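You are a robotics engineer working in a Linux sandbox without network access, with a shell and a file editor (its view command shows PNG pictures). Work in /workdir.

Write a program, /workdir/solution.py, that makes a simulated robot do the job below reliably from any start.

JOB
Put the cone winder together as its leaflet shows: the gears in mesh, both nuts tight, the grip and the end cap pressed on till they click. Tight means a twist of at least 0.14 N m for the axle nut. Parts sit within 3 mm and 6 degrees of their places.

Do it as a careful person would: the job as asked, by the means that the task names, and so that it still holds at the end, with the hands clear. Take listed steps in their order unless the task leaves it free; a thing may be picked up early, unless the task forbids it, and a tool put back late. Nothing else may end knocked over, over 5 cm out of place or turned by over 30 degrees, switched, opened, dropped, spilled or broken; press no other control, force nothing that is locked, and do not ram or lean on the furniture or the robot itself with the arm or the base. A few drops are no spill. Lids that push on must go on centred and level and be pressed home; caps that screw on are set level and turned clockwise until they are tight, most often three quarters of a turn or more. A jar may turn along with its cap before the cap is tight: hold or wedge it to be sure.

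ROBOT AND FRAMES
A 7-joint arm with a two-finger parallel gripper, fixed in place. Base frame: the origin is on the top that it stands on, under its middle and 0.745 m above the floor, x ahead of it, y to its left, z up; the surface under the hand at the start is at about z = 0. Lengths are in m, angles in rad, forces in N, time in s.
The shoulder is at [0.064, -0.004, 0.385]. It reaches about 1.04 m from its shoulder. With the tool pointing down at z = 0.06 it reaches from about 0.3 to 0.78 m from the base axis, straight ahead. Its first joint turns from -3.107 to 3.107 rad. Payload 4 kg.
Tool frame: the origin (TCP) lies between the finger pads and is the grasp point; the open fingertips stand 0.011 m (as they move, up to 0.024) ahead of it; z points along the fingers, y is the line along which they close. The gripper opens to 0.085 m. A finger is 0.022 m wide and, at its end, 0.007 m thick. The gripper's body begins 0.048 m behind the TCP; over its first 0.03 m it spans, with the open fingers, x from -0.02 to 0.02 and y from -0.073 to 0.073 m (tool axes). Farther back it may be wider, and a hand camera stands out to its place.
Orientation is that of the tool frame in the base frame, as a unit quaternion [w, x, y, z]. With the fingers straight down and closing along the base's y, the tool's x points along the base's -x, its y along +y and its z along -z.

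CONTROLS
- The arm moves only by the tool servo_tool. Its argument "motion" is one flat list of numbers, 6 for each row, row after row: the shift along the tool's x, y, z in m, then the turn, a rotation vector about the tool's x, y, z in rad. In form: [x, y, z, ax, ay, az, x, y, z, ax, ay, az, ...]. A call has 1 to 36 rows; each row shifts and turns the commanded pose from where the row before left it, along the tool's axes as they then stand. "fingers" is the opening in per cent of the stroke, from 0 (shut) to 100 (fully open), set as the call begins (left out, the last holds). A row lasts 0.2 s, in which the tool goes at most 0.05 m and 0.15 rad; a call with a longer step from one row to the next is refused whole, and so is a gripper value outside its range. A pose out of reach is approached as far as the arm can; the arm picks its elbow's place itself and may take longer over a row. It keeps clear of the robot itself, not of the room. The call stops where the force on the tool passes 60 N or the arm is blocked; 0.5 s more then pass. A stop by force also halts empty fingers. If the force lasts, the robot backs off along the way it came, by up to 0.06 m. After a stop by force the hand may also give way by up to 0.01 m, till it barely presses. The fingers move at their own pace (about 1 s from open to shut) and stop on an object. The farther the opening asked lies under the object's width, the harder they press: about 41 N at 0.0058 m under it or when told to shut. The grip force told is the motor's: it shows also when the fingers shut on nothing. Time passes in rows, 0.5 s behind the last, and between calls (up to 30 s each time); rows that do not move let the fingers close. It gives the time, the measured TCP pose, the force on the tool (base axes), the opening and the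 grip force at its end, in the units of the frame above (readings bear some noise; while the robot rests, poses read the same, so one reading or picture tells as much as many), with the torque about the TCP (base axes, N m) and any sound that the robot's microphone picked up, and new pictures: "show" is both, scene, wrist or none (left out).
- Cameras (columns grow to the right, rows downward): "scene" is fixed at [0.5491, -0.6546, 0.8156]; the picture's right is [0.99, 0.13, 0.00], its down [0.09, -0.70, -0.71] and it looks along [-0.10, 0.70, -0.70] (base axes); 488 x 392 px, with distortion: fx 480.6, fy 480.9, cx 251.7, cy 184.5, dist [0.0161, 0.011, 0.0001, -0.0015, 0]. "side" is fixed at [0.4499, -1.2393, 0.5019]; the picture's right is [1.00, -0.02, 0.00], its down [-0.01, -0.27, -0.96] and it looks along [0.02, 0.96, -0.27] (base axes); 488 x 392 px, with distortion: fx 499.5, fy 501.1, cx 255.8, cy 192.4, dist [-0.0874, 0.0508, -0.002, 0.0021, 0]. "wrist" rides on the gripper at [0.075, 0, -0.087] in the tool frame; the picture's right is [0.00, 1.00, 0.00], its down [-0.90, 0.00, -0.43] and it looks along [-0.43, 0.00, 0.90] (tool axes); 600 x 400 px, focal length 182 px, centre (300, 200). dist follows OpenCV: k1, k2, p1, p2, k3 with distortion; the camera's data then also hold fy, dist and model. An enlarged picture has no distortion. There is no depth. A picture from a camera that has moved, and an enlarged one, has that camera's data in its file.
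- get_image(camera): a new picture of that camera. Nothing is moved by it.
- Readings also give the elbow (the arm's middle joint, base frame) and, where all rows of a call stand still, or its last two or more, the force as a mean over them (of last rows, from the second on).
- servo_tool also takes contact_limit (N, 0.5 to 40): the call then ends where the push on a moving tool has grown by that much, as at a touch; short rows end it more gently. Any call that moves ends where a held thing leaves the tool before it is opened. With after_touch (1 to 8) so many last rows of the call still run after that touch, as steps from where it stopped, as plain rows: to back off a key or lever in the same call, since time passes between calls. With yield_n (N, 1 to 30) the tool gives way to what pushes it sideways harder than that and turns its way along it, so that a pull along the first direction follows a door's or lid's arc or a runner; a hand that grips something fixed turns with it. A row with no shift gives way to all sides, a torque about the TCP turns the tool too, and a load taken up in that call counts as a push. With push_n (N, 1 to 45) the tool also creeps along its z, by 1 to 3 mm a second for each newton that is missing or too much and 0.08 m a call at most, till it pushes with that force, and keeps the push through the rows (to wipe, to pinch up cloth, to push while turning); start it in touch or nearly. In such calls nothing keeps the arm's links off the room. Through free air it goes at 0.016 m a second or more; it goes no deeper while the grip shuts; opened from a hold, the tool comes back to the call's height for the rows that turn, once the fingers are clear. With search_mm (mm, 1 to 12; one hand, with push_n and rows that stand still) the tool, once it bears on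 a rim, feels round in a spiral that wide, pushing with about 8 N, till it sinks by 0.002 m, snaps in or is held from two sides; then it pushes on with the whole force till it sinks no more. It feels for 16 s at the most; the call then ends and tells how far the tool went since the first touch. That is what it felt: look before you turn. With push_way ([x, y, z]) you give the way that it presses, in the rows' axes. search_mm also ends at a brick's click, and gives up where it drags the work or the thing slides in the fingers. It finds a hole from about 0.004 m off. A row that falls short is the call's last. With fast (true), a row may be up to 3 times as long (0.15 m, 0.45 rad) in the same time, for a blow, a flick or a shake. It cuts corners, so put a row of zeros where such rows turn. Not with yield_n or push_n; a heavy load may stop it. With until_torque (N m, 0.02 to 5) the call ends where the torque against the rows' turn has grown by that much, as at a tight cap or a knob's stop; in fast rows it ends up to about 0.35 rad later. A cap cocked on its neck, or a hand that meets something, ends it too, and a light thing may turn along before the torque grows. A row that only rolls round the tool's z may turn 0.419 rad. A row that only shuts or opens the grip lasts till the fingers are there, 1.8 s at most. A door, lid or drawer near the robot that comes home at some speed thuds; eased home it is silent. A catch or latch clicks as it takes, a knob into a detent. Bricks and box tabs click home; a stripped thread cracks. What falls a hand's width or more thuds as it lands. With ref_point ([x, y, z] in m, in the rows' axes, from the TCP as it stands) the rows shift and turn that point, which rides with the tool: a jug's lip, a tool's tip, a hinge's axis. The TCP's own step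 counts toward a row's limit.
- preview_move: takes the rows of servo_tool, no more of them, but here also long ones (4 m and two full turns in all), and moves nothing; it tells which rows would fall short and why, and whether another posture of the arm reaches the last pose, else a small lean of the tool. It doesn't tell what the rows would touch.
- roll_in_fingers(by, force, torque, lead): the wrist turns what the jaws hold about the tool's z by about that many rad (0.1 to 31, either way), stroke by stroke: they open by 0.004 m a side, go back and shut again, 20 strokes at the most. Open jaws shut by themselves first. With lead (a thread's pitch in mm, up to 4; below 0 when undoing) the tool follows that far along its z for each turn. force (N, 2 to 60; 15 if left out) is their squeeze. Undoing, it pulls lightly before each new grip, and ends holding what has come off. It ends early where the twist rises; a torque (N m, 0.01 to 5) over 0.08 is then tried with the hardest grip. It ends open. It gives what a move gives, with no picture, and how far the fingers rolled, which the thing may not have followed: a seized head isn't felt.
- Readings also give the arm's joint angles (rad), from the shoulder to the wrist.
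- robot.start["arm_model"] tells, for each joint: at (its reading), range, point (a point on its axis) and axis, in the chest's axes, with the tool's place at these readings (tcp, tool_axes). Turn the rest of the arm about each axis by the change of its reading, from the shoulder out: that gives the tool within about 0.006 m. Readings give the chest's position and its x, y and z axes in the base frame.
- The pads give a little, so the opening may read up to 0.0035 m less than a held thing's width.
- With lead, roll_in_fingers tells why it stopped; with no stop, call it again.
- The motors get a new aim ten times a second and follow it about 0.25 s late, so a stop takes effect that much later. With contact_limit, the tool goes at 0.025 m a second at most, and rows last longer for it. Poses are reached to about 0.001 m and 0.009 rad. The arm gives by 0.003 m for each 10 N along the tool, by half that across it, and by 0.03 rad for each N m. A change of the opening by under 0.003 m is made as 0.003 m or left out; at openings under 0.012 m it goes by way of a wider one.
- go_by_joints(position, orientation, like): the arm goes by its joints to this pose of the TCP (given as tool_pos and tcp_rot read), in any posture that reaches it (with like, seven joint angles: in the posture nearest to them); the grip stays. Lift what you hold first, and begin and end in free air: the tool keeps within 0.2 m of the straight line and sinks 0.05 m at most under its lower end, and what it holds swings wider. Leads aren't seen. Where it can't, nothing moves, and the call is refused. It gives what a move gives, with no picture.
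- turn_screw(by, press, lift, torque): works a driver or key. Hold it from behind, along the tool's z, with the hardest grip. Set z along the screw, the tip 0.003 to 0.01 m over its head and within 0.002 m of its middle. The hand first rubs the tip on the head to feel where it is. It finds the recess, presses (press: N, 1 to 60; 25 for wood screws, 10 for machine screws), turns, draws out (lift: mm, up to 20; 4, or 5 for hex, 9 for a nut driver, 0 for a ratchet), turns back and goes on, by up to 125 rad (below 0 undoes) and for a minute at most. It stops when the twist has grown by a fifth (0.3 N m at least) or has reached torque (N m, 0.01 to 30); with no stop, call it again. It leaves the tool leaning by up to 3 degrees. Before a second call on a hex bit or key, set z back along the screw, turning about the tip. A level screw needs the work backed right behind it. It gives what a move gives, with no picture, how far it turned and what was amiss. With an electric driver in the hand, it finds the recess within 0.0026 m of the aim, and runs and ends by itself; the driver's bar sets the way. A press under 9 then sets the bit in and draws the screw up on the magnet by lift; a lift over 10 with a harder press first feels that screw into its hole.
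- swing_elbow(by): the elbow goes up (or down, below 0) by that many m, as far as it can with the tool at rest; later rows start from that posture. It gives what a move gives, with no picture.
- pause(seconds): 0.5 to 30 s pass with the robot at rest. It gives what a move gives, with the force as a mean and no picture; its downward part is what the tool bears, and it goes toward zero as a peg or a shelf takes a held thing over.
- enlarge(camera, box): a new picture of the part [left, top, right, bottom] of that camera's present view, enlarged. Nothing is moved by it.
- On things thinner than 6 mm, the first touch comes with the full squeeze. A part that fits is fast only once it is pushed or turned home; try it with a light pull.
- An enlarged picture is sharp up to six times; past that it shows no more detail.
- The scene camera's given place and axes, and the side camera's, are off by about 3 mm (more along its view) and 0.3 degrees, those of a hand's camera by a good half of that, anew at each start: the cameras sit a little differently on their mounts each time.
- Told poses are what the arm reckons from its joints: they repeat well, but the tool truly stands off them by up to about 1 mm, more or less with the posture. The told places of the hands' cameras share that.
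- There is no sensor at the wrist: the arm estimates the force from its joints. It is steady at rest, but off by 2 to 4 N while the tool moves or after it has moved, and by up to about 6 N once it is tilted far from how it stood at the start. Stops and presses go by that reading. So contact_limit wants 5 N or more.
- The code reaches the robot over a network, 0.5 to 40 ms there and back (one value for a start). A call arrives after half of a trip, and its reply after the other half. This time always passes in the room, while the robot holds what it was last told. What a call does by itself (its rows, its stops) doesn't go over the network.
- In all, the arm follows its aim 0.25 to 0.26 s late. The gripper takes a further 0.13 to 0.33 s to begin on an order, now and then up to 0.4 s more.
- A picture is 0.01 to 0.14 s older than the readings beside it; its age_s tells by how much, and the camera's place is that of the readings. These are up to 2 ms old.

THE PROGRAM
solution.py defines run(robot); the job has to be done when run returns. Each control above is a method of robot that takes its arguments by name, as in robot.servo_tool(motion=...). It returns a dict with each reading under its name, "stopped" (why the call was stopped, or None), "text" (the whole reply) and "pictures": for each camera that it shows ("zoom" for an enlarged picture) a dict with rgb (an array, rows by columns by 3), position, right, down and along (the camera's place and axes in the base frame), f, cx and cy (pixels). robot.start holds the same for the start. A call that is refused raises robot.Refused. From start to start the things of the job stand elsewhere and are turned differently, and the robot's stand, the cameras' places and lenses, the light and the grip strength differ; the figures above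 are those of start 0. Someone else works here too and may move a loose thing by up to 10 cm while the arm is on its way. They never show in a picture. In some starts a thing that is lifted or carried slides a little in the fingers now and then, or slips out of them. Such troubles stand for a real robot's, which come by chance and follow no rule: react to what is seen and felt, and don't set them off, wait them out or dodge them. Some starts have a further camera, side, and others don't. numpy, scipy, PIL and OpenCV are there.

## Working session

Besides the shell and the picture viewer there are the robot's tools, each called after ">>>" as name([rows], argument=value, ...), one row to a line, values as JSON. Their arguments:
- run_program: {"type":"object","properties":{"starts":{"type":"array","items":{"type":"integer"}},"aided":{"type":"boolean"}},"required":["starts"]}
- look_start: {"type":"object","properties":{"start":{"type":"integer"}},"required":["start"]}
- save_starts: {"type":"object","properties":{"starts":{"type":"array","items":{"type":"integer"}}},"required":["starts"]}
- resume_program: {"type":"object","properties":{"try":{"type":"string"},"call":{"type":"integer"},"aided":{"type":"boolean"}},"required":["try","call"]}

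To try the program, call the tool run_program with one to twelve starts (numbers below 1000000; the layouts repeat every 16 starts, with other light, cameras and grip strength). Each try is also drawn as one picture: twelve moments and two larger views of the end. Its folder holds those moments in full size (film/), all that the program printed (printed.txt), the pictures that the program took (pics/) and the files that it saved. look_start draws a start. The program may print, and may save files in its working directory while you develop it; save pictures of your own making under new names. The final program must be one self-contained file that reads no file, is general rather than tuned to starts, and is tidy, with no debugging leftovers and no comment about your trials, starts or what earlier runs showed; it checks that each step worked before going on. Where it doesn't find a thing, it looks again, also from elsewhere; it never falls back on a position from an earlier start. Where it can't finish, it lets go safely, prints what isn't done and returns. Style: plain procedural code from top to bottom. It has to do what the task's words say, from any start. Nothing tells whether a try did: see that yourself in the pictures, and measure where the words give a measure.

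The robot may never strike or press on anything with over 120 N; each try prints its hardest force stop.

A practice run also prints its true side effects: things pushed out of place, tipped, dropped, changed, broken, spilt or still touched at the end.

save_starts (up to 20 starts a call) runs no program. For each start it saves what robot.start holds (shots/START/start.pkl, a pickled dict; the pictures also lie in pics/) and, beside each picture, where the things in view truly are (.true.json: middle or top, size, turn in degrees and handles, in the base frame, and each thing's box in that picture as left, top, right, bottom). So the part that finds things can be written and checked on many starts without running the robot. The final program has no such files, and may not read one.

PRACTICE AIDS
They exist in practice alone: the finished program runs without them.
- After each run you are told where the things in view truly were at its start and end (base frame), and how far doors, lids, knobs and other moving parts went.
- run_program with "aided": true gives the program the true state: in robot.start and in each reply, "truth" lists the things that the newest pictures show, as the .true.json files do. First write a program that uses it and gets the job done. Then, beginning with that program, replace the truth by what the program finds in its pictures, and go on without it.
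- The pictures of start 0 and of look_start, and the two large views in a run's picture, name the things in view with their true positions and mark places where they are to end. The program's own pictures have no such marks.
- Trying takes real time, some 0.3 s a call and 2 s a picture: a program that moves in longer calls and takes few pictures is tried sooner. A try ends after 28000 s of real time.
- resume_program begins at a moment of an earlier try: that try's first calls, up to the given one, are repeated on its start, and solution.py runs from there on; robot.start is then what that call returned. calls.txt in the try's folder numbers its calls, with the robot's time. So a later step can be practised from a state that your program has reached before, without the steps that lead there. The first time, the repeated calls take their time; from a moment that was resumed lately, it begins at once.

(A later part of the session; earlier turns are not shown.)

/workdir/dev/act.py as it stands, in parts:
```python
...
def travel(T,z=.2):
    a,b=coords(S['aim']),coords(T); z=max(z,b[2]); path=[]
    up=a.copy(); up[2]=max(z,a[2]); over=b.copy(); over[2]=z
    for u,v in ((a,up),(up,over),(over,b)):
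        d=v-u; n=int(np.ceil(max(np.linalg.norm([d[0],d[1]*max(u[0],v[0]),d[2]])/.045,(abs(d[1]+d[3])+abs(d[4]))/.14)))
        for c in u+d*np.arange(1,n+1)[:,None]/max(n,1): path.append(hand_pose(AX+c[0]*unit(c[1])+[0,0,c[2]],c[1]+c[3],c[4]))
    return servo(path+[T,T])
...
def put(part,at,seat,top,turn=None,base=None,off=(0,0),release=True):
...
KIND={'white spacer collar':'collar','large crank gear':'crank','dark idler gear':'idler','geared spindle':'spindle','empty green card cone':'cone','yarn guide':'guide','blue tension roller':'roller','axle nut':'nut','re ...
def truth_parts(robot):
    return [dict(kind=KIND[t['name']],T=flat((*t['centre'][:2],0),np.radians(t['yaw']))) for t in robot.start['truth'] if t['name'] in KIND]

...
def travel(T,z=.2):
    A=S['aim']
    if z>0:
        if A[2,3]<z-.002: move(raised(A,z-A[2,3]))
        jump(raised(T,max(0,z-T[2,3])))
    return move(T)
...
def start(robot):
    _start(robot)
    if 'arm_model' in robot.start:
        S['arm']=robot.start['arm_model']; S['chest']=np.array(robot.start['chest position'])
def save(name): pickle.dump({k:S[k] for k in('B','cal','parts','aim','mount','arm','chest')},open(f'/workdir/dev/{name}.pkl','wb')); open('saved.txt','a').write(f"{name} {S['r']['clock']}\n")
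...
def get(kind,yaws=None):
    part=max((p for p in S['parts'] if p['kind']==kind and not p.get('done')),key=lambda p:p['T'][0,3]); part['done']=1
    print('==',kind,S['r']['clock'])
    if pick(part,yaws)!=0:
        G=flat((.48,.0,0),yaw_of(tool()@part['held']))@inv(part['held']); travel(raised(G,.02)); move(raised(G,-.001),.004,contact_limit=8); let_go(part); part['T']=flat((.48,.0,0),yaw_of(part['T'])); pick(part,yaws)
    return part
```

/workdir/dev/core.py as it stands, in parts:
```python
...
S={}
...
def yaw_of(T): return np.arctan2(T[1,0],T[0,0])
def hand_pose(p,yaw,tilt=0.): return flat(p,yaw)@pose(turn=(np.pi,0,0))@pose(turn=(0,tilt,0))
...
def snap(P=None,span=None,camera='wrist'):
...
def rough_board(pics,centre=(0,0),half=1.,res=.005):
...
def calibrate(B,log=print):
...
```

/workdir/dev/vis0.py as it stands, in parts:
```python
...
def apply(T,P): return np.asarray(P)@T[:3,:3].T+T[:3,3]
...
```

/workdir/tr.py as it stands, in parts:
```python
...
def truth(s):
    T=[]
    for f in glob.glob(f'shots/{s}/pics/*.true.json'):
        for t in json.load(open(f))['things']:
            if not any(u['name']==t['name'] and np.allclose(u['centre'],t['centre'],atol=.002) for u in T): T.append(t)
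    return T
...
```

```bash
cd /workdir; cat dev/act.py; cat dev/e5.py; cat p.sh; cat tr.py
```

```text
from core import *
from scipy.spatial import cKDTree
import core
AX=np.array([.06,0,0])
def coords(T):
    p=T[:3,3]-AX; b=np.arctan2(p[1],p[0]); yaw=np.arctan2(T[0,1],-T[1,1])
    return np.array([np.hypot(p[0],p[1]),b,p[2],wrap(yaw-b),np.arctan2(T[:3,2]@unit(yaw),-T[2,2])])
def travel(T,z=.2):
    a,b=coords(S['aim']),coords(T); z=max(z,b[2]); path=[]
    up=a.copy(); up[2]=max(z,a[2]); over=b.copy(); over[2]=z
    for u,v in ((a,up),(up,over),(over,b)):
        d=v-u; n=int(np.ceil(max(np.linalg.norm([d[0],d[1]*max(u[0],v[0]),d[2]])/.045,(abs(d[1]+d[3])+abs(d[4]))/.14)))
        for c in u+d*np.arange(1,n+1)[:,None]/max(n,1): path.append(hand_pose(AX+c[0]*unit(c[1])+[0,0,c[2]],c[1]+c[3],c[4]))
    return servo(path+[T,T])
core.travel=travel
def hand_points(g):
    t=tip(g); h=g/2
    side=np.array([(.011,h,t),(.011,h+.007,t),(.011,h+.013,t-.007),(.014,h+.014,t-.037),(.015,h+.033,t-.045),(.02,.066+g/12,-.07),(.02,.06+g/6,-.09)])
    side=np.concatenate([np.linspace(a,b,int(np.linalg.norm(b-a)/.005)+2) for a,b in zip(side,side[1:])])
    P=[side*[k,s,1] for k in(-1,-.5,0,.5,1) for s in(-1,1)]
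    for x0,x1,y,z in ((.04,.097,.015,-.08),(-.055,-.03,.02,-.08),(-.02,.02,.03,-.048),(.03,.075,.048,-.137)):
        P.append(np.array([(x,v,z) for x in np.arange(x0,x1+.004,.007) for v in np.linspace(-y,y,7)]))
    P.append(np.array([r*unit(a)+[0,0,z] for r,z in((.04,-.1),(.047,-.15),(.047,-.2),(.05,-.25),(.06,-.3)) for a in np.arange(0,6.28,.3)]))
    return np.concatenate(P)
def surface(grids,step=.004):
    P=[]
    for V in grids:
        W=np.roll(V,-1,1)
        for a,b,c,d in np.stack([V[:-1],W[:-1],V[1:],W[1:]],2).reshape(-1,4,3):
            u=np.arange(0,1,min(1,step/max(np.linalg.norm(b-a),np.linalg.norm(d-c),1e-6)))[:,None,None]; v=np.arange(0,1,min(1,step/max(np.linalg.norm(c-a),1e-6)))[:,None]
            P.append(((a+(b-a)*u)*(1-v)+(c+(d-c)*u)*v).reshape(-1,3))
    P=np.concatenate(P); return P[np.unique(np.round(P/step*1.5),axis=0,return_index=True)[1]]
SKIN={k:surface(v) for k,v in SHAPES.items()}
BOARD_SKIN=surface([block(150,60,0,18),*PINS])
LEAF_SKIN=np.array([(x,.146+t*.135,t*.265) for x in np.arange(-.21,.211,.006) for t in np.linspace(0,1,50)])
def obstacles(but=None):
    return cKDTree(np.concatenate([apply(S['B'],BOARD_SKIN),apply(S['B'],LEAF_SKIN)]+[apply(p['T'],SKIN[p['kind']]) for p in S['parts'] if p is not but]))
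def in_reach(T):
    d=np.linalg.norm(apply(T,[0,0,-.3095])-[.06,0,.385]); return .262<d<.715 and abs(coords(T)[3])<2.7
def grasp_pose(kind,T,yaw,tilt=0.):
    w,z=HOLD[kind]
    return hand_pose(T[:3,3]+[0,0,z+.004*np.cos(tilt)+.011*abs(np.sin(tilt))*(z<.02)],yaw,tilt)@pose((0,0,.004-tip(w)))
def raised(T,dz): return pose((0,0,dz))@T
def plan(part,T,yaws=None,tilts=(0,),want=None):
    kind=part['kind']; tree=obstacles(part); H=hand_points(HOLD[kind][0]+.014); best=None
    if yaws is None: yaws=yaw_of(T)+np.arange(4)*np.pi/2 if kind=='guide' else np.radians(np.arange(0,360,5))
    for tilt in tilts:
        for yaw in yaws:
            G=grasp_pose(kind,T,yaw,tilt)
            if not(in_reach(G) and in_reach(raised(G,.08)) and in_reach(raised(G,.21-G[2,3]))): continue
            P=apply(G,H); room=tree.query(P,distance_upper_bound=.05)[0].min()
            if kind=='crank': room=min(room,.004+np.linalg.norm((P[P[:,2]<T[2,3]+.042]-apply(T,[-.037,0,0]))[:,:2],axis=1).min())
            v=min(room,.02)*100+min(room,.006)*500-.2*abs(wrap(yaw-(yaw_of(S['B'])-np.pi/2 if want is None else want)))-3*abs(tilt)
            if best is None or v>best[0]: best=(v,G,yaw,tilt,room)
    return best and best[1:]
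def spin_search(kind,pic,T,covers=(),shift=10):
    m=MODELS[kind]; n=TEETH.get(kind)
    turns=np.arange(8)/8*2*np.pi/n if n else np.arange(18)*np.pi/18
    T=max((T@flat((0,0,0),a) for a in turns),key=lambda U:best_shift(pic,*outline(m,pic,U,covers)[1:],shift)[1])
    return T
PIN=solid(CRANK_PIN)
def look_part(part,search=True):
    kind=part['kind']; T=part['T']; m=MODELS[kind]
    pic=snap(T[:3,3]+[0,0,HEIGHT[kind]/2],max(2*RADIUS[kind],HEIGHT[kind]*.6)+.025); cov=finger_cover(pic,pic['gap'])
    turns=kind in TEETH or kind=='guide'
    if turns and search: T=spin_search(kind,pic,T,cov,20)
    T,sc,_=fit(m,[pic],T,[.005,.005,0,0,0,.1*turns],covers=cov,shift=24)
    if kind=='crank' and search:
        T=max((T@flat((0,0,0),k*np.pi/16) for k in range(32)),key=lambda U:best_shift(pic,*outline(PIN,pic,U)[1:],1,1,1.2)[1])
    dump(draw(pic,m,T,cov)); print(' look',kind,np.round(T[:3,3],4),round(np.degrees(yaw_of(T)),1),round(sc,2)); part['T']=T; return sc
def look_held(part):
    kind=part['kind']; m=MODELS[kind]; T=tool()@part['held']; w=HOLD[kind][0]
    pic=snap(T[:3,3]+[0,0,HEIGHT[kind]/2.5],max(2*RADIUS[kind],HEIGHT[kind]*.6)+.025); cov=finger_cover(pic,w)
    F=tool()@pose((0,0,tip(w)-.005))
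    T,sc,_=fit(m,[pic],T,[.001,.001,.0005,.003,.02,.03*(kind in TEETH or kind=='guide')],F,cov,shift=10)
    H=inv(tool())@T; D=inv(part['held'])@H
    print(' held',kind,np.round(H[:3,3]*1e3,2),'change',np.round((H-part['held'])[:3,3]*1e3,2),np.round(np.degrees(Rot.from_matrix(H[:3,:3]@part['held'][:3,:3].T).as_rotvec()),2),round(sc,2))
    dump(draw(pic,m,T,cov)); part['held']=H; return sc
def pick(part,yaws=None):
    kind=part['kind']; w=HOLD[kind][0]
    G,yaw,tilt,room=plan(part,part['T'],tilts=(0,-.2,.2,-.35,.35,-.5,.5,-.62,.62))
    fingers(w+.014); lift=max(.05,HEIGHT[kind]-HOLD[kind][1]+.025)
    travel(raised(G,lift),.21)
    if look_part(part)<.3:
        S['robot'].get_image(camera='scene'); snap(camera='scene')
        c=min((t for t in S['truth'] if KIND.get(t['name'])==kind),key=lambda t:np.linalg.norm(t['centre']-part['T'][:3,3])); print('MOVED',c); part['T']=flat((*c['centre'][:2],0),np.radians(c['yaw'])); return pick(part,yaws)
    G,yaw,tilt,room=plan(part,part['T'],yaws(part) if yaws else None,(tilt,),yaw); print(' grasp',kind,np.round([yaw,tilt,room],3))
    travel(raised(G,lift),0)
    move(raised(G,.02)); r=move(G,.005,contact_limit=12)
    r=fingers(w-(.003 if kind=='cone' else .007)); print(' shut',brief(r))
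    part['held']=inv(tool())@part['T']; part['held'][1,3]=0
    move(raised(S['aim'],.06),.02); look_held(part)
    return tilt
def look_pin(at,top):
    P=apply(S['B'],[at[0]*MM,at[1]*MM,top*MM-.005]); pic=snap(P,.05)
    cov=finger_cover(pic,pic['gap'])+[(MODELS[p['kind']],p['T'] if 'held' not in p else tool()@p['held']) for p in S['parts'] if np.linalg.norm((p['T'][:3,3]-P)[:2])<.1 or 'held' in p]
    T,sc,_=fit(BOARD,[pic],S['B'],[.001,.001,.0003,0,0,0],covers=cov,shift=6)
    print(' pin',np.round((T-S['B'])[:3,3]*1e3,2),round(sc,2)); dump(draw(pic,BOARD,T,cov)); return T
def put(part,at,seat,top,turn=None,base=None,off=(0,0),release=True):
    kind=part['kind']; w=HOLD[kind][0]
    def goal(B): return B@flat((at[0]*MM+off[0]*MM,at[1]*MM+off[1]*MM,seat*MM),turn or 0)
    T=goal(S['B']); own=yaw_of(inv(hand_pose((0,0,0),0))@flat((0,0,0),0)) 
    rel=yaw_of(hand_pose((0,0,0),0)@part['held'])
    n=TEETH.get(kind,2) if kind!='crank' else 1
    yaws=None if turn is None else yaw_of(T)-rel+np.arange(n)*2*np.pi/n
    G,yaw,_,room=plan(part,T,yaws); print(' place',kind,np.round([yaw,room],3))
    def aim(B): return flat(goal(B)[:3,3],yaw+rel)@inv(part['held'])
    up=(top-seat)*MM
    travel(raised(aim(S['B']),up+.012)@pose((-RADIUS[kind]-.02,0,0)),.21+HOLD[kind][1]*.5)
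    B=look_pin(at,top) if base is None else S['B']
    G=aim(B); move(raised(G,up+.012)); move(raised(G,up+.003))
    S['v']=1
    r=move(raised(G,.0),.004,contact_limit=8); left=(tool()-G)[2,3]; print(' left',round(left*1e3,1))
    if left>.002:
        r=servo([S['aim']]*2,push_n=10,search_mm=3); left=(tool()-G)[2,3]; print(' left',round(left*1e3,1))
    S['v']=0
    if release: let_go(part)
    return G
def let_go(part):
    part['T']=tool()@part.pop('held'); fingers(HOLD[part['kind']][0]+.012); move(raised(S['aim'],.07))
KIND={'white spacer collar':'collar','large crank gear':'crank','dark idler gear':'idler','geared spindle':'spindle','empty green card cone':'cone','yarn guide':'guide','blue tension roller':'roller','axle nut':'nut','red crank grip':'grip','black end cap':'cap'}
def truth_parts(robot):
    return [dict(kind=KIND[t['name']],T=flat((*t['centre'][:2],0),np.radians(t['yaw']))) for t in robot.start['truth'] if t['name'] in KIND]

def forward(q):
    m=S['arm']; T=pose(S['chest']); J=[]
    for a,p,u in zip(np.array(q)-m['at'],np.array(m['point']),np.array(m['axis'])):
        J.append((apply(T,p),T[:3,:3]@u)); R=cv2.Rodrigues(u*a)[0]; D=np.eye(4); D[:3,:3]=R; D[:3,3]=p-R@p; T=T@D
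    E=np.eye(4); E[:3,:3]=np.transpose(m['tool_axes']); E[:3,3]=m['tcp']; T=T@E
    return T,np.array([[*np.cross(u,T[:3,3]-p),*u] for p,u in J]).T
def posture(T):
    w=apply(T,[0,0,-.3095])-[.06,0,.385]; d=np.linalg.norm(w); b=np.arctan2(w[1],w[0]); U,F=.4208,.3143
    if not .255<d<.725: return None
    q2=np.arccos(w[2]/d)-np.arccos((U*U+d*d-F*F)/(2*U*d)); q4=np.arccos((d*d-U*U-F*F)/(2*U*F))
    q=np.array([b,q2,0,q4,0,np.arctan2(T[:3,2]@unit(b),T[2,2])%(2*np.pi)-q2-q4,wrap(np.arctan2(T[0,1],-T[1,1])-b)])
    for _ in range(8):
        A,J=forward(q); e=np.r_[T[:3,3]-A[:3,3],Rot.from_matrix(T[:3,:3]@A[:3,:3].T).as_rotvec()]
        if np.abs(e).max()<1e-3: return q if abs(q[6])<2.9 else None
        q=q+J.T@np.linalg.solve(J@J.T+1e-5*np.eye(6),e)
def jump(T):
    q=posture(T); x,y,z,w=Rot.from_matrix(T[:3,:3]).as_quat(); t=S['r']['clock']; t0=time.time(); q0=np.array(S['r']['joint angles'])
    r=S['r']=S['robot'].go_by_joints(position=T[:3,3].tolist(),orientation=[w,x,y,z],like=q.tolist()); S['aim']=T
    print('   jump',np.round(q0-q,2),'->',np.round(r['joint angles']-q,2),np.round((tool()-T)[:3,3]*1e3,1),round(r['clock']-t,1),round(time.time()-t0,1),r['stopped'])
def travel(T,z=.2):
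    A=S['aim']
    if z>0:
        if A[2,3]<z-.002: move(raised(A,z-A[2,3]))
        jump(raised(T,max(0,z-T[2,3])))
    return move(T)
core.travel=travel
_start=start
def start(robot):
    _start(robot)
    if 'arm_model' in robot.start:
        S['arm']=robot.start['arm_model']; S['chest']=np.array(robot.start['chest position'])
def save(name): pickle.dump({k:S[k] for k in('B','cal','parts','aim','mount','arm','chest')},open(f'/workdir/dev/{name}.pkl','wb')); open('saved.txt','a').write(f"{name} {S['r']['clock']}\n")
def load(name): S.update(pickle.load(open(f'/workdir/dev/{name}.pkl','rb')))
def get(kind,yaws=None):
    part=max((p for p in S['parts'] if p['kind']==kind and not p.get('done')),key=lambda p:p['T'][0,3]); part['done']=1
    print('==',kind,S['r']['clock'])
    if pick(part,yaws)!=0:
        G=flat((.48,.0,0),yaw_of(tool()@part['held']))@inv(part['held']); travel(raised(G,.02)); move(raised(G,-.001),.004,contact_limit=8); let_go(part); part['T']=flat((.48,.0,0),yaw_of(part['T'])); pick(part,yaws)
    return part
import sys; sys.path.insert(0,'/workdir/dev')
from act import *
def run(robot):
    start(robot); S['parts']=truth_parts(robot)
    B,sc=rough_board([snap(camera='scene')])
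    c=B[:3,3]; b=np.arctan2(c[1],c[0])
    travel(hand_pose(c+[0,0,.3],b-2.2),.33)
    B,sc=rough_board([snap(c,.5)],c,.25,.002)
    S['B']=B=calibrate(B)
    for x,top in((-88,64.3),(-7.4,64.3),(44.2,66.8)): put(get('collar'),(x,0),18,top)
    put(get('crank',lambda p:yaw_of(p['T'])+np.radians(np.r_[-50:51:5,130:231:5])),(-88,0),28,64.3,0.)
    put(get('idler'),(-7.4,0),28,64.3,np.pi/18)
    snap(apply(B,[-.03,0,.04]),.15)
    nut=get('nut'); save('s1')
d=$(ls -d runs/*/ | tail -1); [ -n "$1" ] && d=$(ls -d runs/$1*/ | tail -1); echo $d
sed -E 's/\| (tcp_rot|mean force|moment)[^|]*//g' $d/printed.txt | cut -c1-${2:-260}
import json,glob,pickle,numpy as np
def truth(s):
    T=[]
    for f in glob.glob(f'shots/{s}/pics/*.true.json'):
        for t in json.load(open(f))['things']:
            if not any(u['name']==t['name'] and np.allclose(u['centre'],t['centre'],atol=.002) for u in T): T.append(t)
    return T
if __name__=='__main__':
    import matplotlib; matplotlib.use('Agg')
```

```bash
cd /workdir; ls runs; ls runs/011*/; ls runs/011*/pics | head -50; ls shots/0 shots/0/pics; python3 -c "
import tr
for t in tr.truth(0): print(t)
"
```

```text
002_start0
003_start1
004_start0
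005_start0
006_start0
007_start7
008_start7
009_start7
010_start7
011_start7
calls.txt
dbg_001.png
dbg_002.png
dbg_003.png
dbg_004.png
dbg_005.png
dbg_006.png
film
film.png
pics
printed.txt
solution.py
000_scene.json
000_scene.png
000_side.json
000_side.png
000_wrist.json
000_wrist.png
001_wrist.json
001_wrist.png
002_zoom.json
002_zoom.png
007_zoom.json
007_zoom.png
010_zoom.json
010_zoom.png
011_zoom.json
011_zoom.png
015_zoom.json
015_zoom.png
016_zoom.json
016_zoom.png
020_zoom.json
020_zoom.png
021_zoom.json
021_zoom.png
025_zoom.json
025_zoom.png
026_zoom.json
026_zoom.png
033_zoom.json
033_zoom.png
040_zoom.json
040_zoom.png
045_zoom.json
045_zoom.png
058_zoom.json
058_zoom.png
065_zoom.json
065_zoom.png
070_zoom.json
070_zoom.png
shots/0:
pics
start.pkl

shots/0/pics:
000_scene.json
000_scene.png
000_scene.true.json
000_side.json
000_side.png
000_side.true.json
000_wrist.json
000_wrist.png
000_wrist.true.json
{'name': 'white spacer collar', 'centre': [0.38, -0.091, 0.005], 'size': [0.02, 0.019, 0.01], 'yaw': -36.0, 'tilt': 0, 'foot_top_z': [0.0, 0.01], 'box': [104, 162, 118, 172]}
{'name': 'white spacer collar', 'centre': [0.572, 0.012, 0.005], 'size': [0.02, 0.019, 0.01], 'yaw': -102.0, 'tilt': 0, 'foot_top_z': [0.0, 0.01], 'box': [178, 234, 187, 242]}
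{'name': 'white spacer collar', 'centre': [0.574, -0.189, 0.005], 'size': [0.02, 0.019, 0.01], 'yaw': 50.0, 'tilt': 0, 'foot_top_z': [0.0, 0.01], 'box': [101, 235, 112, 243]}
{'name': 'large crank gear', 'centre': [0.302, 0.223, 0.018], 'size': [0.108, 0.108, 0.036], 'yaw': 44.0, 'tilt': 0, 'foot_top_z': [0.0, 0.036], 'box': [222, 97, 278, 156]}
{'name': 'dark idler gear', 'centre': [0.387, 0.317, 0.012], 'size': [0.063, 0.063, 0.024], 'yaw': 64.0, 'tilt': 0, 'foot_top_z': [0.0, 0.024], 'box': [284, 155, 313, 185]}
{'name': 'geared spindle', 'centre': [0.406, -0.177, 0.05], 'size': [0.054, 0.051, 0.099], 'yaw': 29.0, 'tilt': 0, 'foot_top_z': [0.0, 0.099], 'box': [14, 166, 92, 200]}
{'name': 'empty green card cone', 'centre': [0.777, -0.055, 0.055], 'size': [0.051, 0.051, 0.11], 'yaw': -144.0, 'tilt': 0, 'foot_top_z': [0.0, 0.11]}
{'name': 'yarn guide', 'centre': [0.678, -0.093, 0.053], 'size': [0.022, 0.04, 0.106], 'yaw': 123.0, 'tilt': 0, 'foot_top_z': [0.0, 0.106], 'box': [141, 261, 166, 284]}
{'name': 'blue tension roller', 'centre': [0.6, -0.139, 0.012], 'size': [0.026, 0.025, 0.024], 'yaw': -106.0, 'tilt': 0, 'foot_top_z': [0.0, 0.024], 'box': [118, 242, 136, 255]}
{'name': 'axle nut', 'centre': [0.486, -0.202, 0.007], 'size': [0.022, 0.021, 0.013], 'yaw': -87.0, 'tilt': 0, 'foot_top_z': [0.0, 0.013], 'box': [76, 205, 90, 215]}
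{'name': 'axle nut', 'centre': [0.31, -0.067, 0.007], 'size': [0.022, 0.021, 0.013], 'yaw': -91.0, 'tilt': 0, 'foot_top_z': [0.0, 0.013], 'box': [98, 127, 113, 139]}
{'name': 'red crank grip', 'centre': [0.174, -0.056, 0.024], 'size': [0.023, 0.023, 0.048], 'yaw': -151.0, 'tilt': 0, 'foot_top_z': [0.0, 0.048], 'box': [39, 29, 86, 54]}
{'name': 'black end cap', 'centre': [0.508, 0.064, 0.007], 'size': [0.018, 0.018, 0.013], 'yaw': -5.0, 'tilt': 0, 'foot_top_z': [0.0, 0.013], 'box': [192, 213, 201, 222]}
{'name': 'shaft lever', 'centre': [0.344, 0.363, 0.006], 'size': [0.014, 0.054, 0.012], 'yaw': -45.0, 'tilt': 0, 'foot_top_z': [0.0, 0.012], 'box': [309, 138, 332, 162]}
{'name': 'shaft lever', 'centre': [0.313, 0.394, 0.006], 'size': [0.014, 0.054, 0.012], 'yaw': -45.0, 'tilt': 0, 'foot_top_z': [0.0, 0.012], 'box': [325, 121, 348, 147]}
{'name': 'shaft lever', 'centre': [0.282, 0.425, 0.006], 'size': [0.014, 0.054, 0.012], 'yaw': -45.0, 'tilt': 0, 'foot_top_z': [0.0, 0.012], 'box': [342, 103, 366, 131]}
```

View /workdir/start0/pics/000_scene.png

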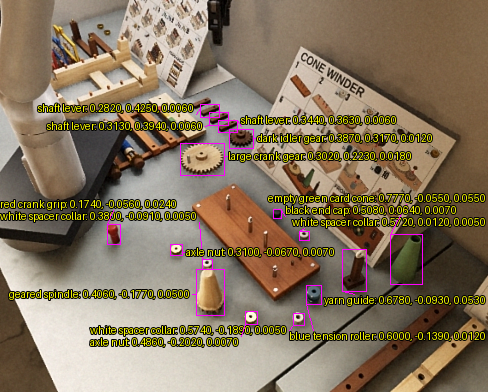

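```bash
cd /workdir; cat > /tmp/a.py <<'E'
import sys; sys.path.insert(0,'/workdir/dev'); sys.path.insert(0,'/workdir')
from act import *
import tr
for s in range(16):
    T=[t for t in tr.truth(s) if t['name'] in KIND]
    r=[(round(float(np.hypot(t['centre'][0]-.06,t['centre'][1])),2),KIND[t['name']]) for t in T]
    r.sort(); print(s,len(T),r[:3],r[-3:])
E
python3 /tmp/a.py; sh p.sh | tail -30
```

```text
0 13 [(0.13, 'grip'), (0.26, 'nut'), (0.33, 'collar')] [(0.56, 'roller'), (0.62, 'guide'), (0.72, 'cone')]
1 13 [(0.35, 'nut'), (0.36, 'crank'), (0.37, 'grip')] [(0.66, 'collar'), (0.72, 'spindle'), (0.75, 'cone')]
2 13 [(0.3, 'crank'), (0.4, 'idler'), (0.41, 'collar')] [(0.64, 'nut'), (0.69, 'spindle'), (0.75, 'guide')]
3 13 [(0.29, 'collar'), (0.34, 'grip'), (0.4, 'crank')] [(0.7, 'cap'), (0.76, 'spindle'), (0.78, 'cone')]
4 13 [(0.25, 'grip'), (0.3, 'crank'), (0.34, 'idler')] [(0.67, 'cap'), (0.69, 'cone'), (0.84, 'guide')]
5 13 [(0.39, 'collar'), (0.39, 'crank'), (0.42, 'grip')] [(0.77, 'guide'), (0.8, 'collar'), (0.81, 'cone')]
6 13 [(0.24, 'grip'), (0.28, 'crank'), (0.36, 'spindle')] [(0.61, 'roller'), (0.65, 'guide'), (0.72, 'cone')]
7 13 [(0.16, 'collar'), (0.29, 'collar'), (0.34, 'cap')] [(0.53, 'spindle'), (0.62, 'cone'), (0.72, 'guide')]
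8 13 [(0.29, 'crank'), (0.32, 'collar'), (0.33, 'nut')] [(0.63, 'grip'), (0.74, 'guide'), (0.79, 'cap')]
9 13 [(0.24, 'collar'), (0.27, 'collar'), (0.28, 'nut')] [(0.55, 'cone'), (0.6, 'guide'), (0.62, 'roller')]
10 13 [(0.27, 'collar'), (0.27, 'collar'), (0.31, 'collar')] [(0.6, 'roller'), (0.67, 'spindle'), (0.69, 'guide')]
11 13 [(0.33, 'crank'), (0.34, 'collar'), (0.4, 'collar')] [(0.67, 'roller'), (0.68, 'spindle'), (0.76, 'cone')]
12 13 [(0.22, 'nut'), (0.31, 'crank'), (0.32, 'roller')] [(0.6, 'collar'), (0.63, 'spindle'), (0.64, 'cap')]
13 13 [(0.27, 'idler'), (0.33, 'guide'), (0.38, 'crank')] [(0.63, 'spindle'), (0.67, 'roller'), (0.77, 'cap')]
14 13 [(0.2, 'idler'), (0.23, 'collar'), (0.3, 'collar')] [(0.59, 'spindle'), (0.66, 'roller'), (0.73, 'cone')]
15 13 [(0.27, 'collar'), (0.27, 'crank'), (0.34, 'collar')] [(0.64, 'cap'), (0.68, 'guide'), (0.7, 'cone')]
 held collar [-0.61  0.28 26.77] change [-0.47  0.28 -0.03] [-0.01 -1.31  0.  ] 0.41
 place collar [5.236e+00 4.000e-03]
   jump [-0.27 -0.34  0.03  0.66 -0.04 -0.32 -0.19] -> [ 0.01 -0.    0.02  0.   -0.01 -0.    0.01] [ 0.2  0.2 -0.1] 2.4 1.6 None
 pin [-0.11  0.23  0.01] 0.66
    [ 0.4  0.2 34.6] clock: 105.0 | tool_pos: [0.4275, 0.3212, 0.0794] | wrist_force: [0.5, -1.2, 1.9] | finger_gap: 0.0201 | gripper_force: 38.6 | stopped in row 6: the force on the tool changed by as much as was asked; the commanded pose now lies on the row'
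 left 34.6
    [ -1.5   0.2 -34.6] clock: 110.5 | tool_pos: [0.426, 0.3214, 0.0448] | wrist_force: [1.2, -1.1, -1.1] | finger_gap: 0.0201 | gripper_force: 38.5 | the tool went since the first touch: [-0.0015, 0.0001, -0.0348] | stopped in row 2: it sank and bears again, 
 left 0.0
== collar 112.8
Traceback (most recent call last):
  File "solution.py", line 10, in run
    for x,top in((-88,64.3),(-7.4,64.3),(44.2,66.8)): put(get('collar'),(x,0),18,top)
                                                          ~~~^^^^^^^^^^
  File "/workdir/dev/act.py", line 161, in get
    if pick(part,yaws)!=0:
       ~~~~^^^^^^^^^^^
  File "/workdir/dev/act.py", line 83, in pick
    travel(raised(G,lift),.21)
    ~~~~~~^^^^^^^^^^^^^^^^^^^^
  File "/workdir/dev/act.py", line 148, in travel
    jump(raised(T,max(0,z-T[2,3])))
    ~~~~^^^^^^^^^^^^^^^^^^^^^^^^^^^
  File "/workdir/dev/act.py", line 142, in jump
    r=S['r']=S['robot'].go_by_joints(position=T[:3,3].tolist(),orientation=[w,x,y,z],like=q.tolist()); S['aim']=T
                                                                                          ^^^^^^^^
AttributeError: 'NoneType' object has no attribute 'tolist'
```

```bash
cd /workdir; cat > solution.py <<'E'
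import sys; sys.path.insert(0,'/workdir/dev')
from act import *
def run(robot):
    start(robot); S['parts']=truth_parts(robot)
    B,sc=rough_board([snap(camera='scene')])
    c=B[:3,3]; b=np.arctan2(c[1],c[0])
    travel(hand_pose(c+[0,0,.3],b-2.2),.33)
    B,sc=rough_board([snap(c,.5)],c,.25,.002)
    S['B']=B=calibrate(B)
    for x,top in((-88,64.3),(-7.4,64.3),(44.2,66.8)): put(get('collar'),(x,0),18,top)
    put(get('crank',lambda p:yaw_of(p['T'])+np.radians(np.r_[-50:51:5,130:231:5])),(-88,0),28,64.3,0.)
    put(get('idler'),(-7.4,0),28,64.3,np.pi/18)
    snap(apply(B,[-.03,0,.04]),.15)
    nut=get('nut'); save('s1')
E
```

```text
(no output)
```

>>> run_program(starts=[9], aided=true)

```text
start 9: the program ran to its end; ended at 433 s after 301 calls; force stops 0; side effects: cw nut0 is still touched; picture: runs/012_start9/film.png
truly, at the start (base frame, m): white spacer collar middle [0.482, 0.179, 0.005], turned 6.0 degrees; white spacer collar middle [0.173, 0.209, 0.005], turned -129.0 degrees; white spacer collar middle [0.315, 0.089, 0.005], turned -176.0 degrees; large crank gear middle [0.211, 0.299, 0.018], turned 4.0 degrees; dark idler gear middle [0.168, 0.465, 0.012], turned -152.0 degrees; geared spindle middle [0.564, 0.085, 0.05], turned -52.0 degrees; empty green card cone middle [0.431, 0.411, 0.055], turned -48.0 degrees; yarn guide middle [0.499, 0.405, 0.053], turned -154.0 degrees; blue tension roller middle [0.627, 0.25, 0.012], turned -151.0 degrees; axle nut middle [0.325, 0.214, 0.007], turned 90.0 degrees; axle nut middle [0.294, 0.147, 0.007], turned -150.0 degrees; red crank grip middle [0.471, 0.25, 0.024], turned -40.0 degrees; black end cap middle [0.34, 0.15, 0.007], turned -147.0 degrees
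truly, at the end (base frame, m): white spacer collar middle [0.347, 0.32, 0.023], turned 17.0 degrees; white spacer collar middle [0.173, 0.209, 0.005], turned -129.0 degrees; white spacer collar middle [0.479, 0.32, 0.023], turned -161.0 degrees; large crank gear middle [0.347, 0.32, 0.046], turned 13.0 degrees; dark idler gear middle [0.428, 0.32, 0.03], turned 159.0 degrees; geared spindle middle [0.564, 0.085, 0.05], turned -52.0 degrees; empty green card cone middle [0.431, 0.411, 0.055], turned -48.0 degrees; yarn guide middle [0.499, 0.405, 0.053], turned -154.0 degrees; blue tension roller middle [0.627, 0.25, 0.012], turned -151.0 degrees; axle nut middle [0.323, 0.214, 0.067], turned 90.0 degrees; axle nut middle [0.294, 0.147, 0.007], turned -150.0 degrees; red crank grip middle [0.471, 0.25, 0.024], turned -40.0 degrees; black end cap middle [0.34, 0.15, 0.007], turned -147.0 degrees; bare cloth roller middle [-0.01, 0.168, 0.023], turned 0.0 degrees; blue warp roller middle [-0.01, 0.23, 0.023], turned 0.0 degrees; end rail middle [-0.023, 0.287, 0.02], turned 0.0 degrees
s much as was asked; the commanded pose now lies on the row's line, as far along as the tool got
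 left 9.5
    [ 2.1 -1.8 -0.1] clock: 361.9 | tool_pos: [0.3485, 0.3206, 0.0754] | tcp_rot: [-0.002, 0.94, -0.341, 0.0] | wrist_force: [4.6, 5.6, 6.4] | mean force: [0.63, 1.57, 9.02] | moment: [-0.37, 0.28, -0.12] | finger_gap: 0.0235 | gripper_force: 1.1 | the tool went since the first touch: [0.0022, -0.002, 0.0]
 left 9.4
== idler 364.6
   jump [-0.48 -0.09  0.04  0.17 -0.03 -0.08 -4.16] -> [-0.05  0.   -0.07 -0.    0.06 -0.   -0.05] [-0.3 -0.1 -0.1] 12.6 3.9 None
 look idler [0.1667 0.4654 0.    ] -142.0 0.74
 grasp idler [4.014 0.    0.026]
 shut clock: 387.4 | tool_pos: [0.1666, 0.4654, 0.038] | tcp_rot: [0.0, -0.422, 0.907, -0.001] | wrist_force: [1.1, 0.8, 2.3] | mean force: [1.1, 0.72, 2.27] | moment: [0.0, -0.05, 0.02] | finger_gap: 0.0241 | gripper_force: 35.2
 held idler [-0.76  1.11 38.22] change [-0.69  1.11  0.22] [-0.    0.15  0.14] 0.72
 place idler [3.18  0.015]
   jump [ 0.65 -0.09 -0.06  0.19  0.05 -0.09  0.1 ] -> [-0.03  0.   -0.04 -0.    0.02 -0.   -0.02] [ 0.4  0.3 -0.3] 2.5 1.2 None
 pin [ 0.17 -0.03  0.05] 0.64
    [-0.1 -0.1 24.4] clock: 398.4 | tool_pos: [0.4255, 0.3189, 0.0907] | tcp_rot: [0.001, -0.019, 1.0, 0.001] | wrist_force: [1.0, 1.3, 3.7] | moment: [-0.07, -0.01, 0.03] | finger_gap: 0.0241 | gripper_force: 35.8 | stopped in row 6: the force on the tool changed by as much as was asked; the commanded pose now lies on the row's line, as far along as the tool got
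 left 24.4
    [  1.5   0.8 -35. ] clock: 404.9 | tool_pos: [0.427, 0.3197, 0.0557] | tcp_rot: [-0.001, -0.02, 1.0, 0.003] | wrist_force: [0.9, 2.0, 3.0] | mean force: [-0.37, 1.62, 7.78] | moment: [-0.15, 0.06, 0.02] | finger_gap: 0.0241 | gripper_force: 35.4 | the tool went since the first touch: [0.0016, 0.0006, -0.0349] | stopped in row 2: it sank and bears again, or is held from two sides; the commanded pose is now the measured one
 left -10.6
== nut 407.2
   jump [-0.02  0.24 -0.08 -0.48  0.05  0.22  4.68] -> [ 0.02 -0.    0.03  0.01 -0.02 -0.01  0.02] [ 0.1  0.1 -0.1] 14.1 3.8 None
 look nut [0.3233 0.2139 0.    ] 90.0 0.72
 grasp nut [4.712 0.    0.034]
 shut clock: 431.5 | tool_pos: [0.3229, 0.2138, 0.0275] | tcp_rot: [-0.001, 0.708, -0.707, 0.0] | wrist_force: [0.6, 2.1, 1.1] | mean force: [0.65, 2.06, 1.07] | moment: [-0.11, -0.01, -0.09] | finger_gap: 0.0207 | gripper_force: 29.0
 held nut [-0.74  1.47 27.4 ] change [-0.65  1.47 -0.1 ] [0.   0.25 0.  ] 0.65
```

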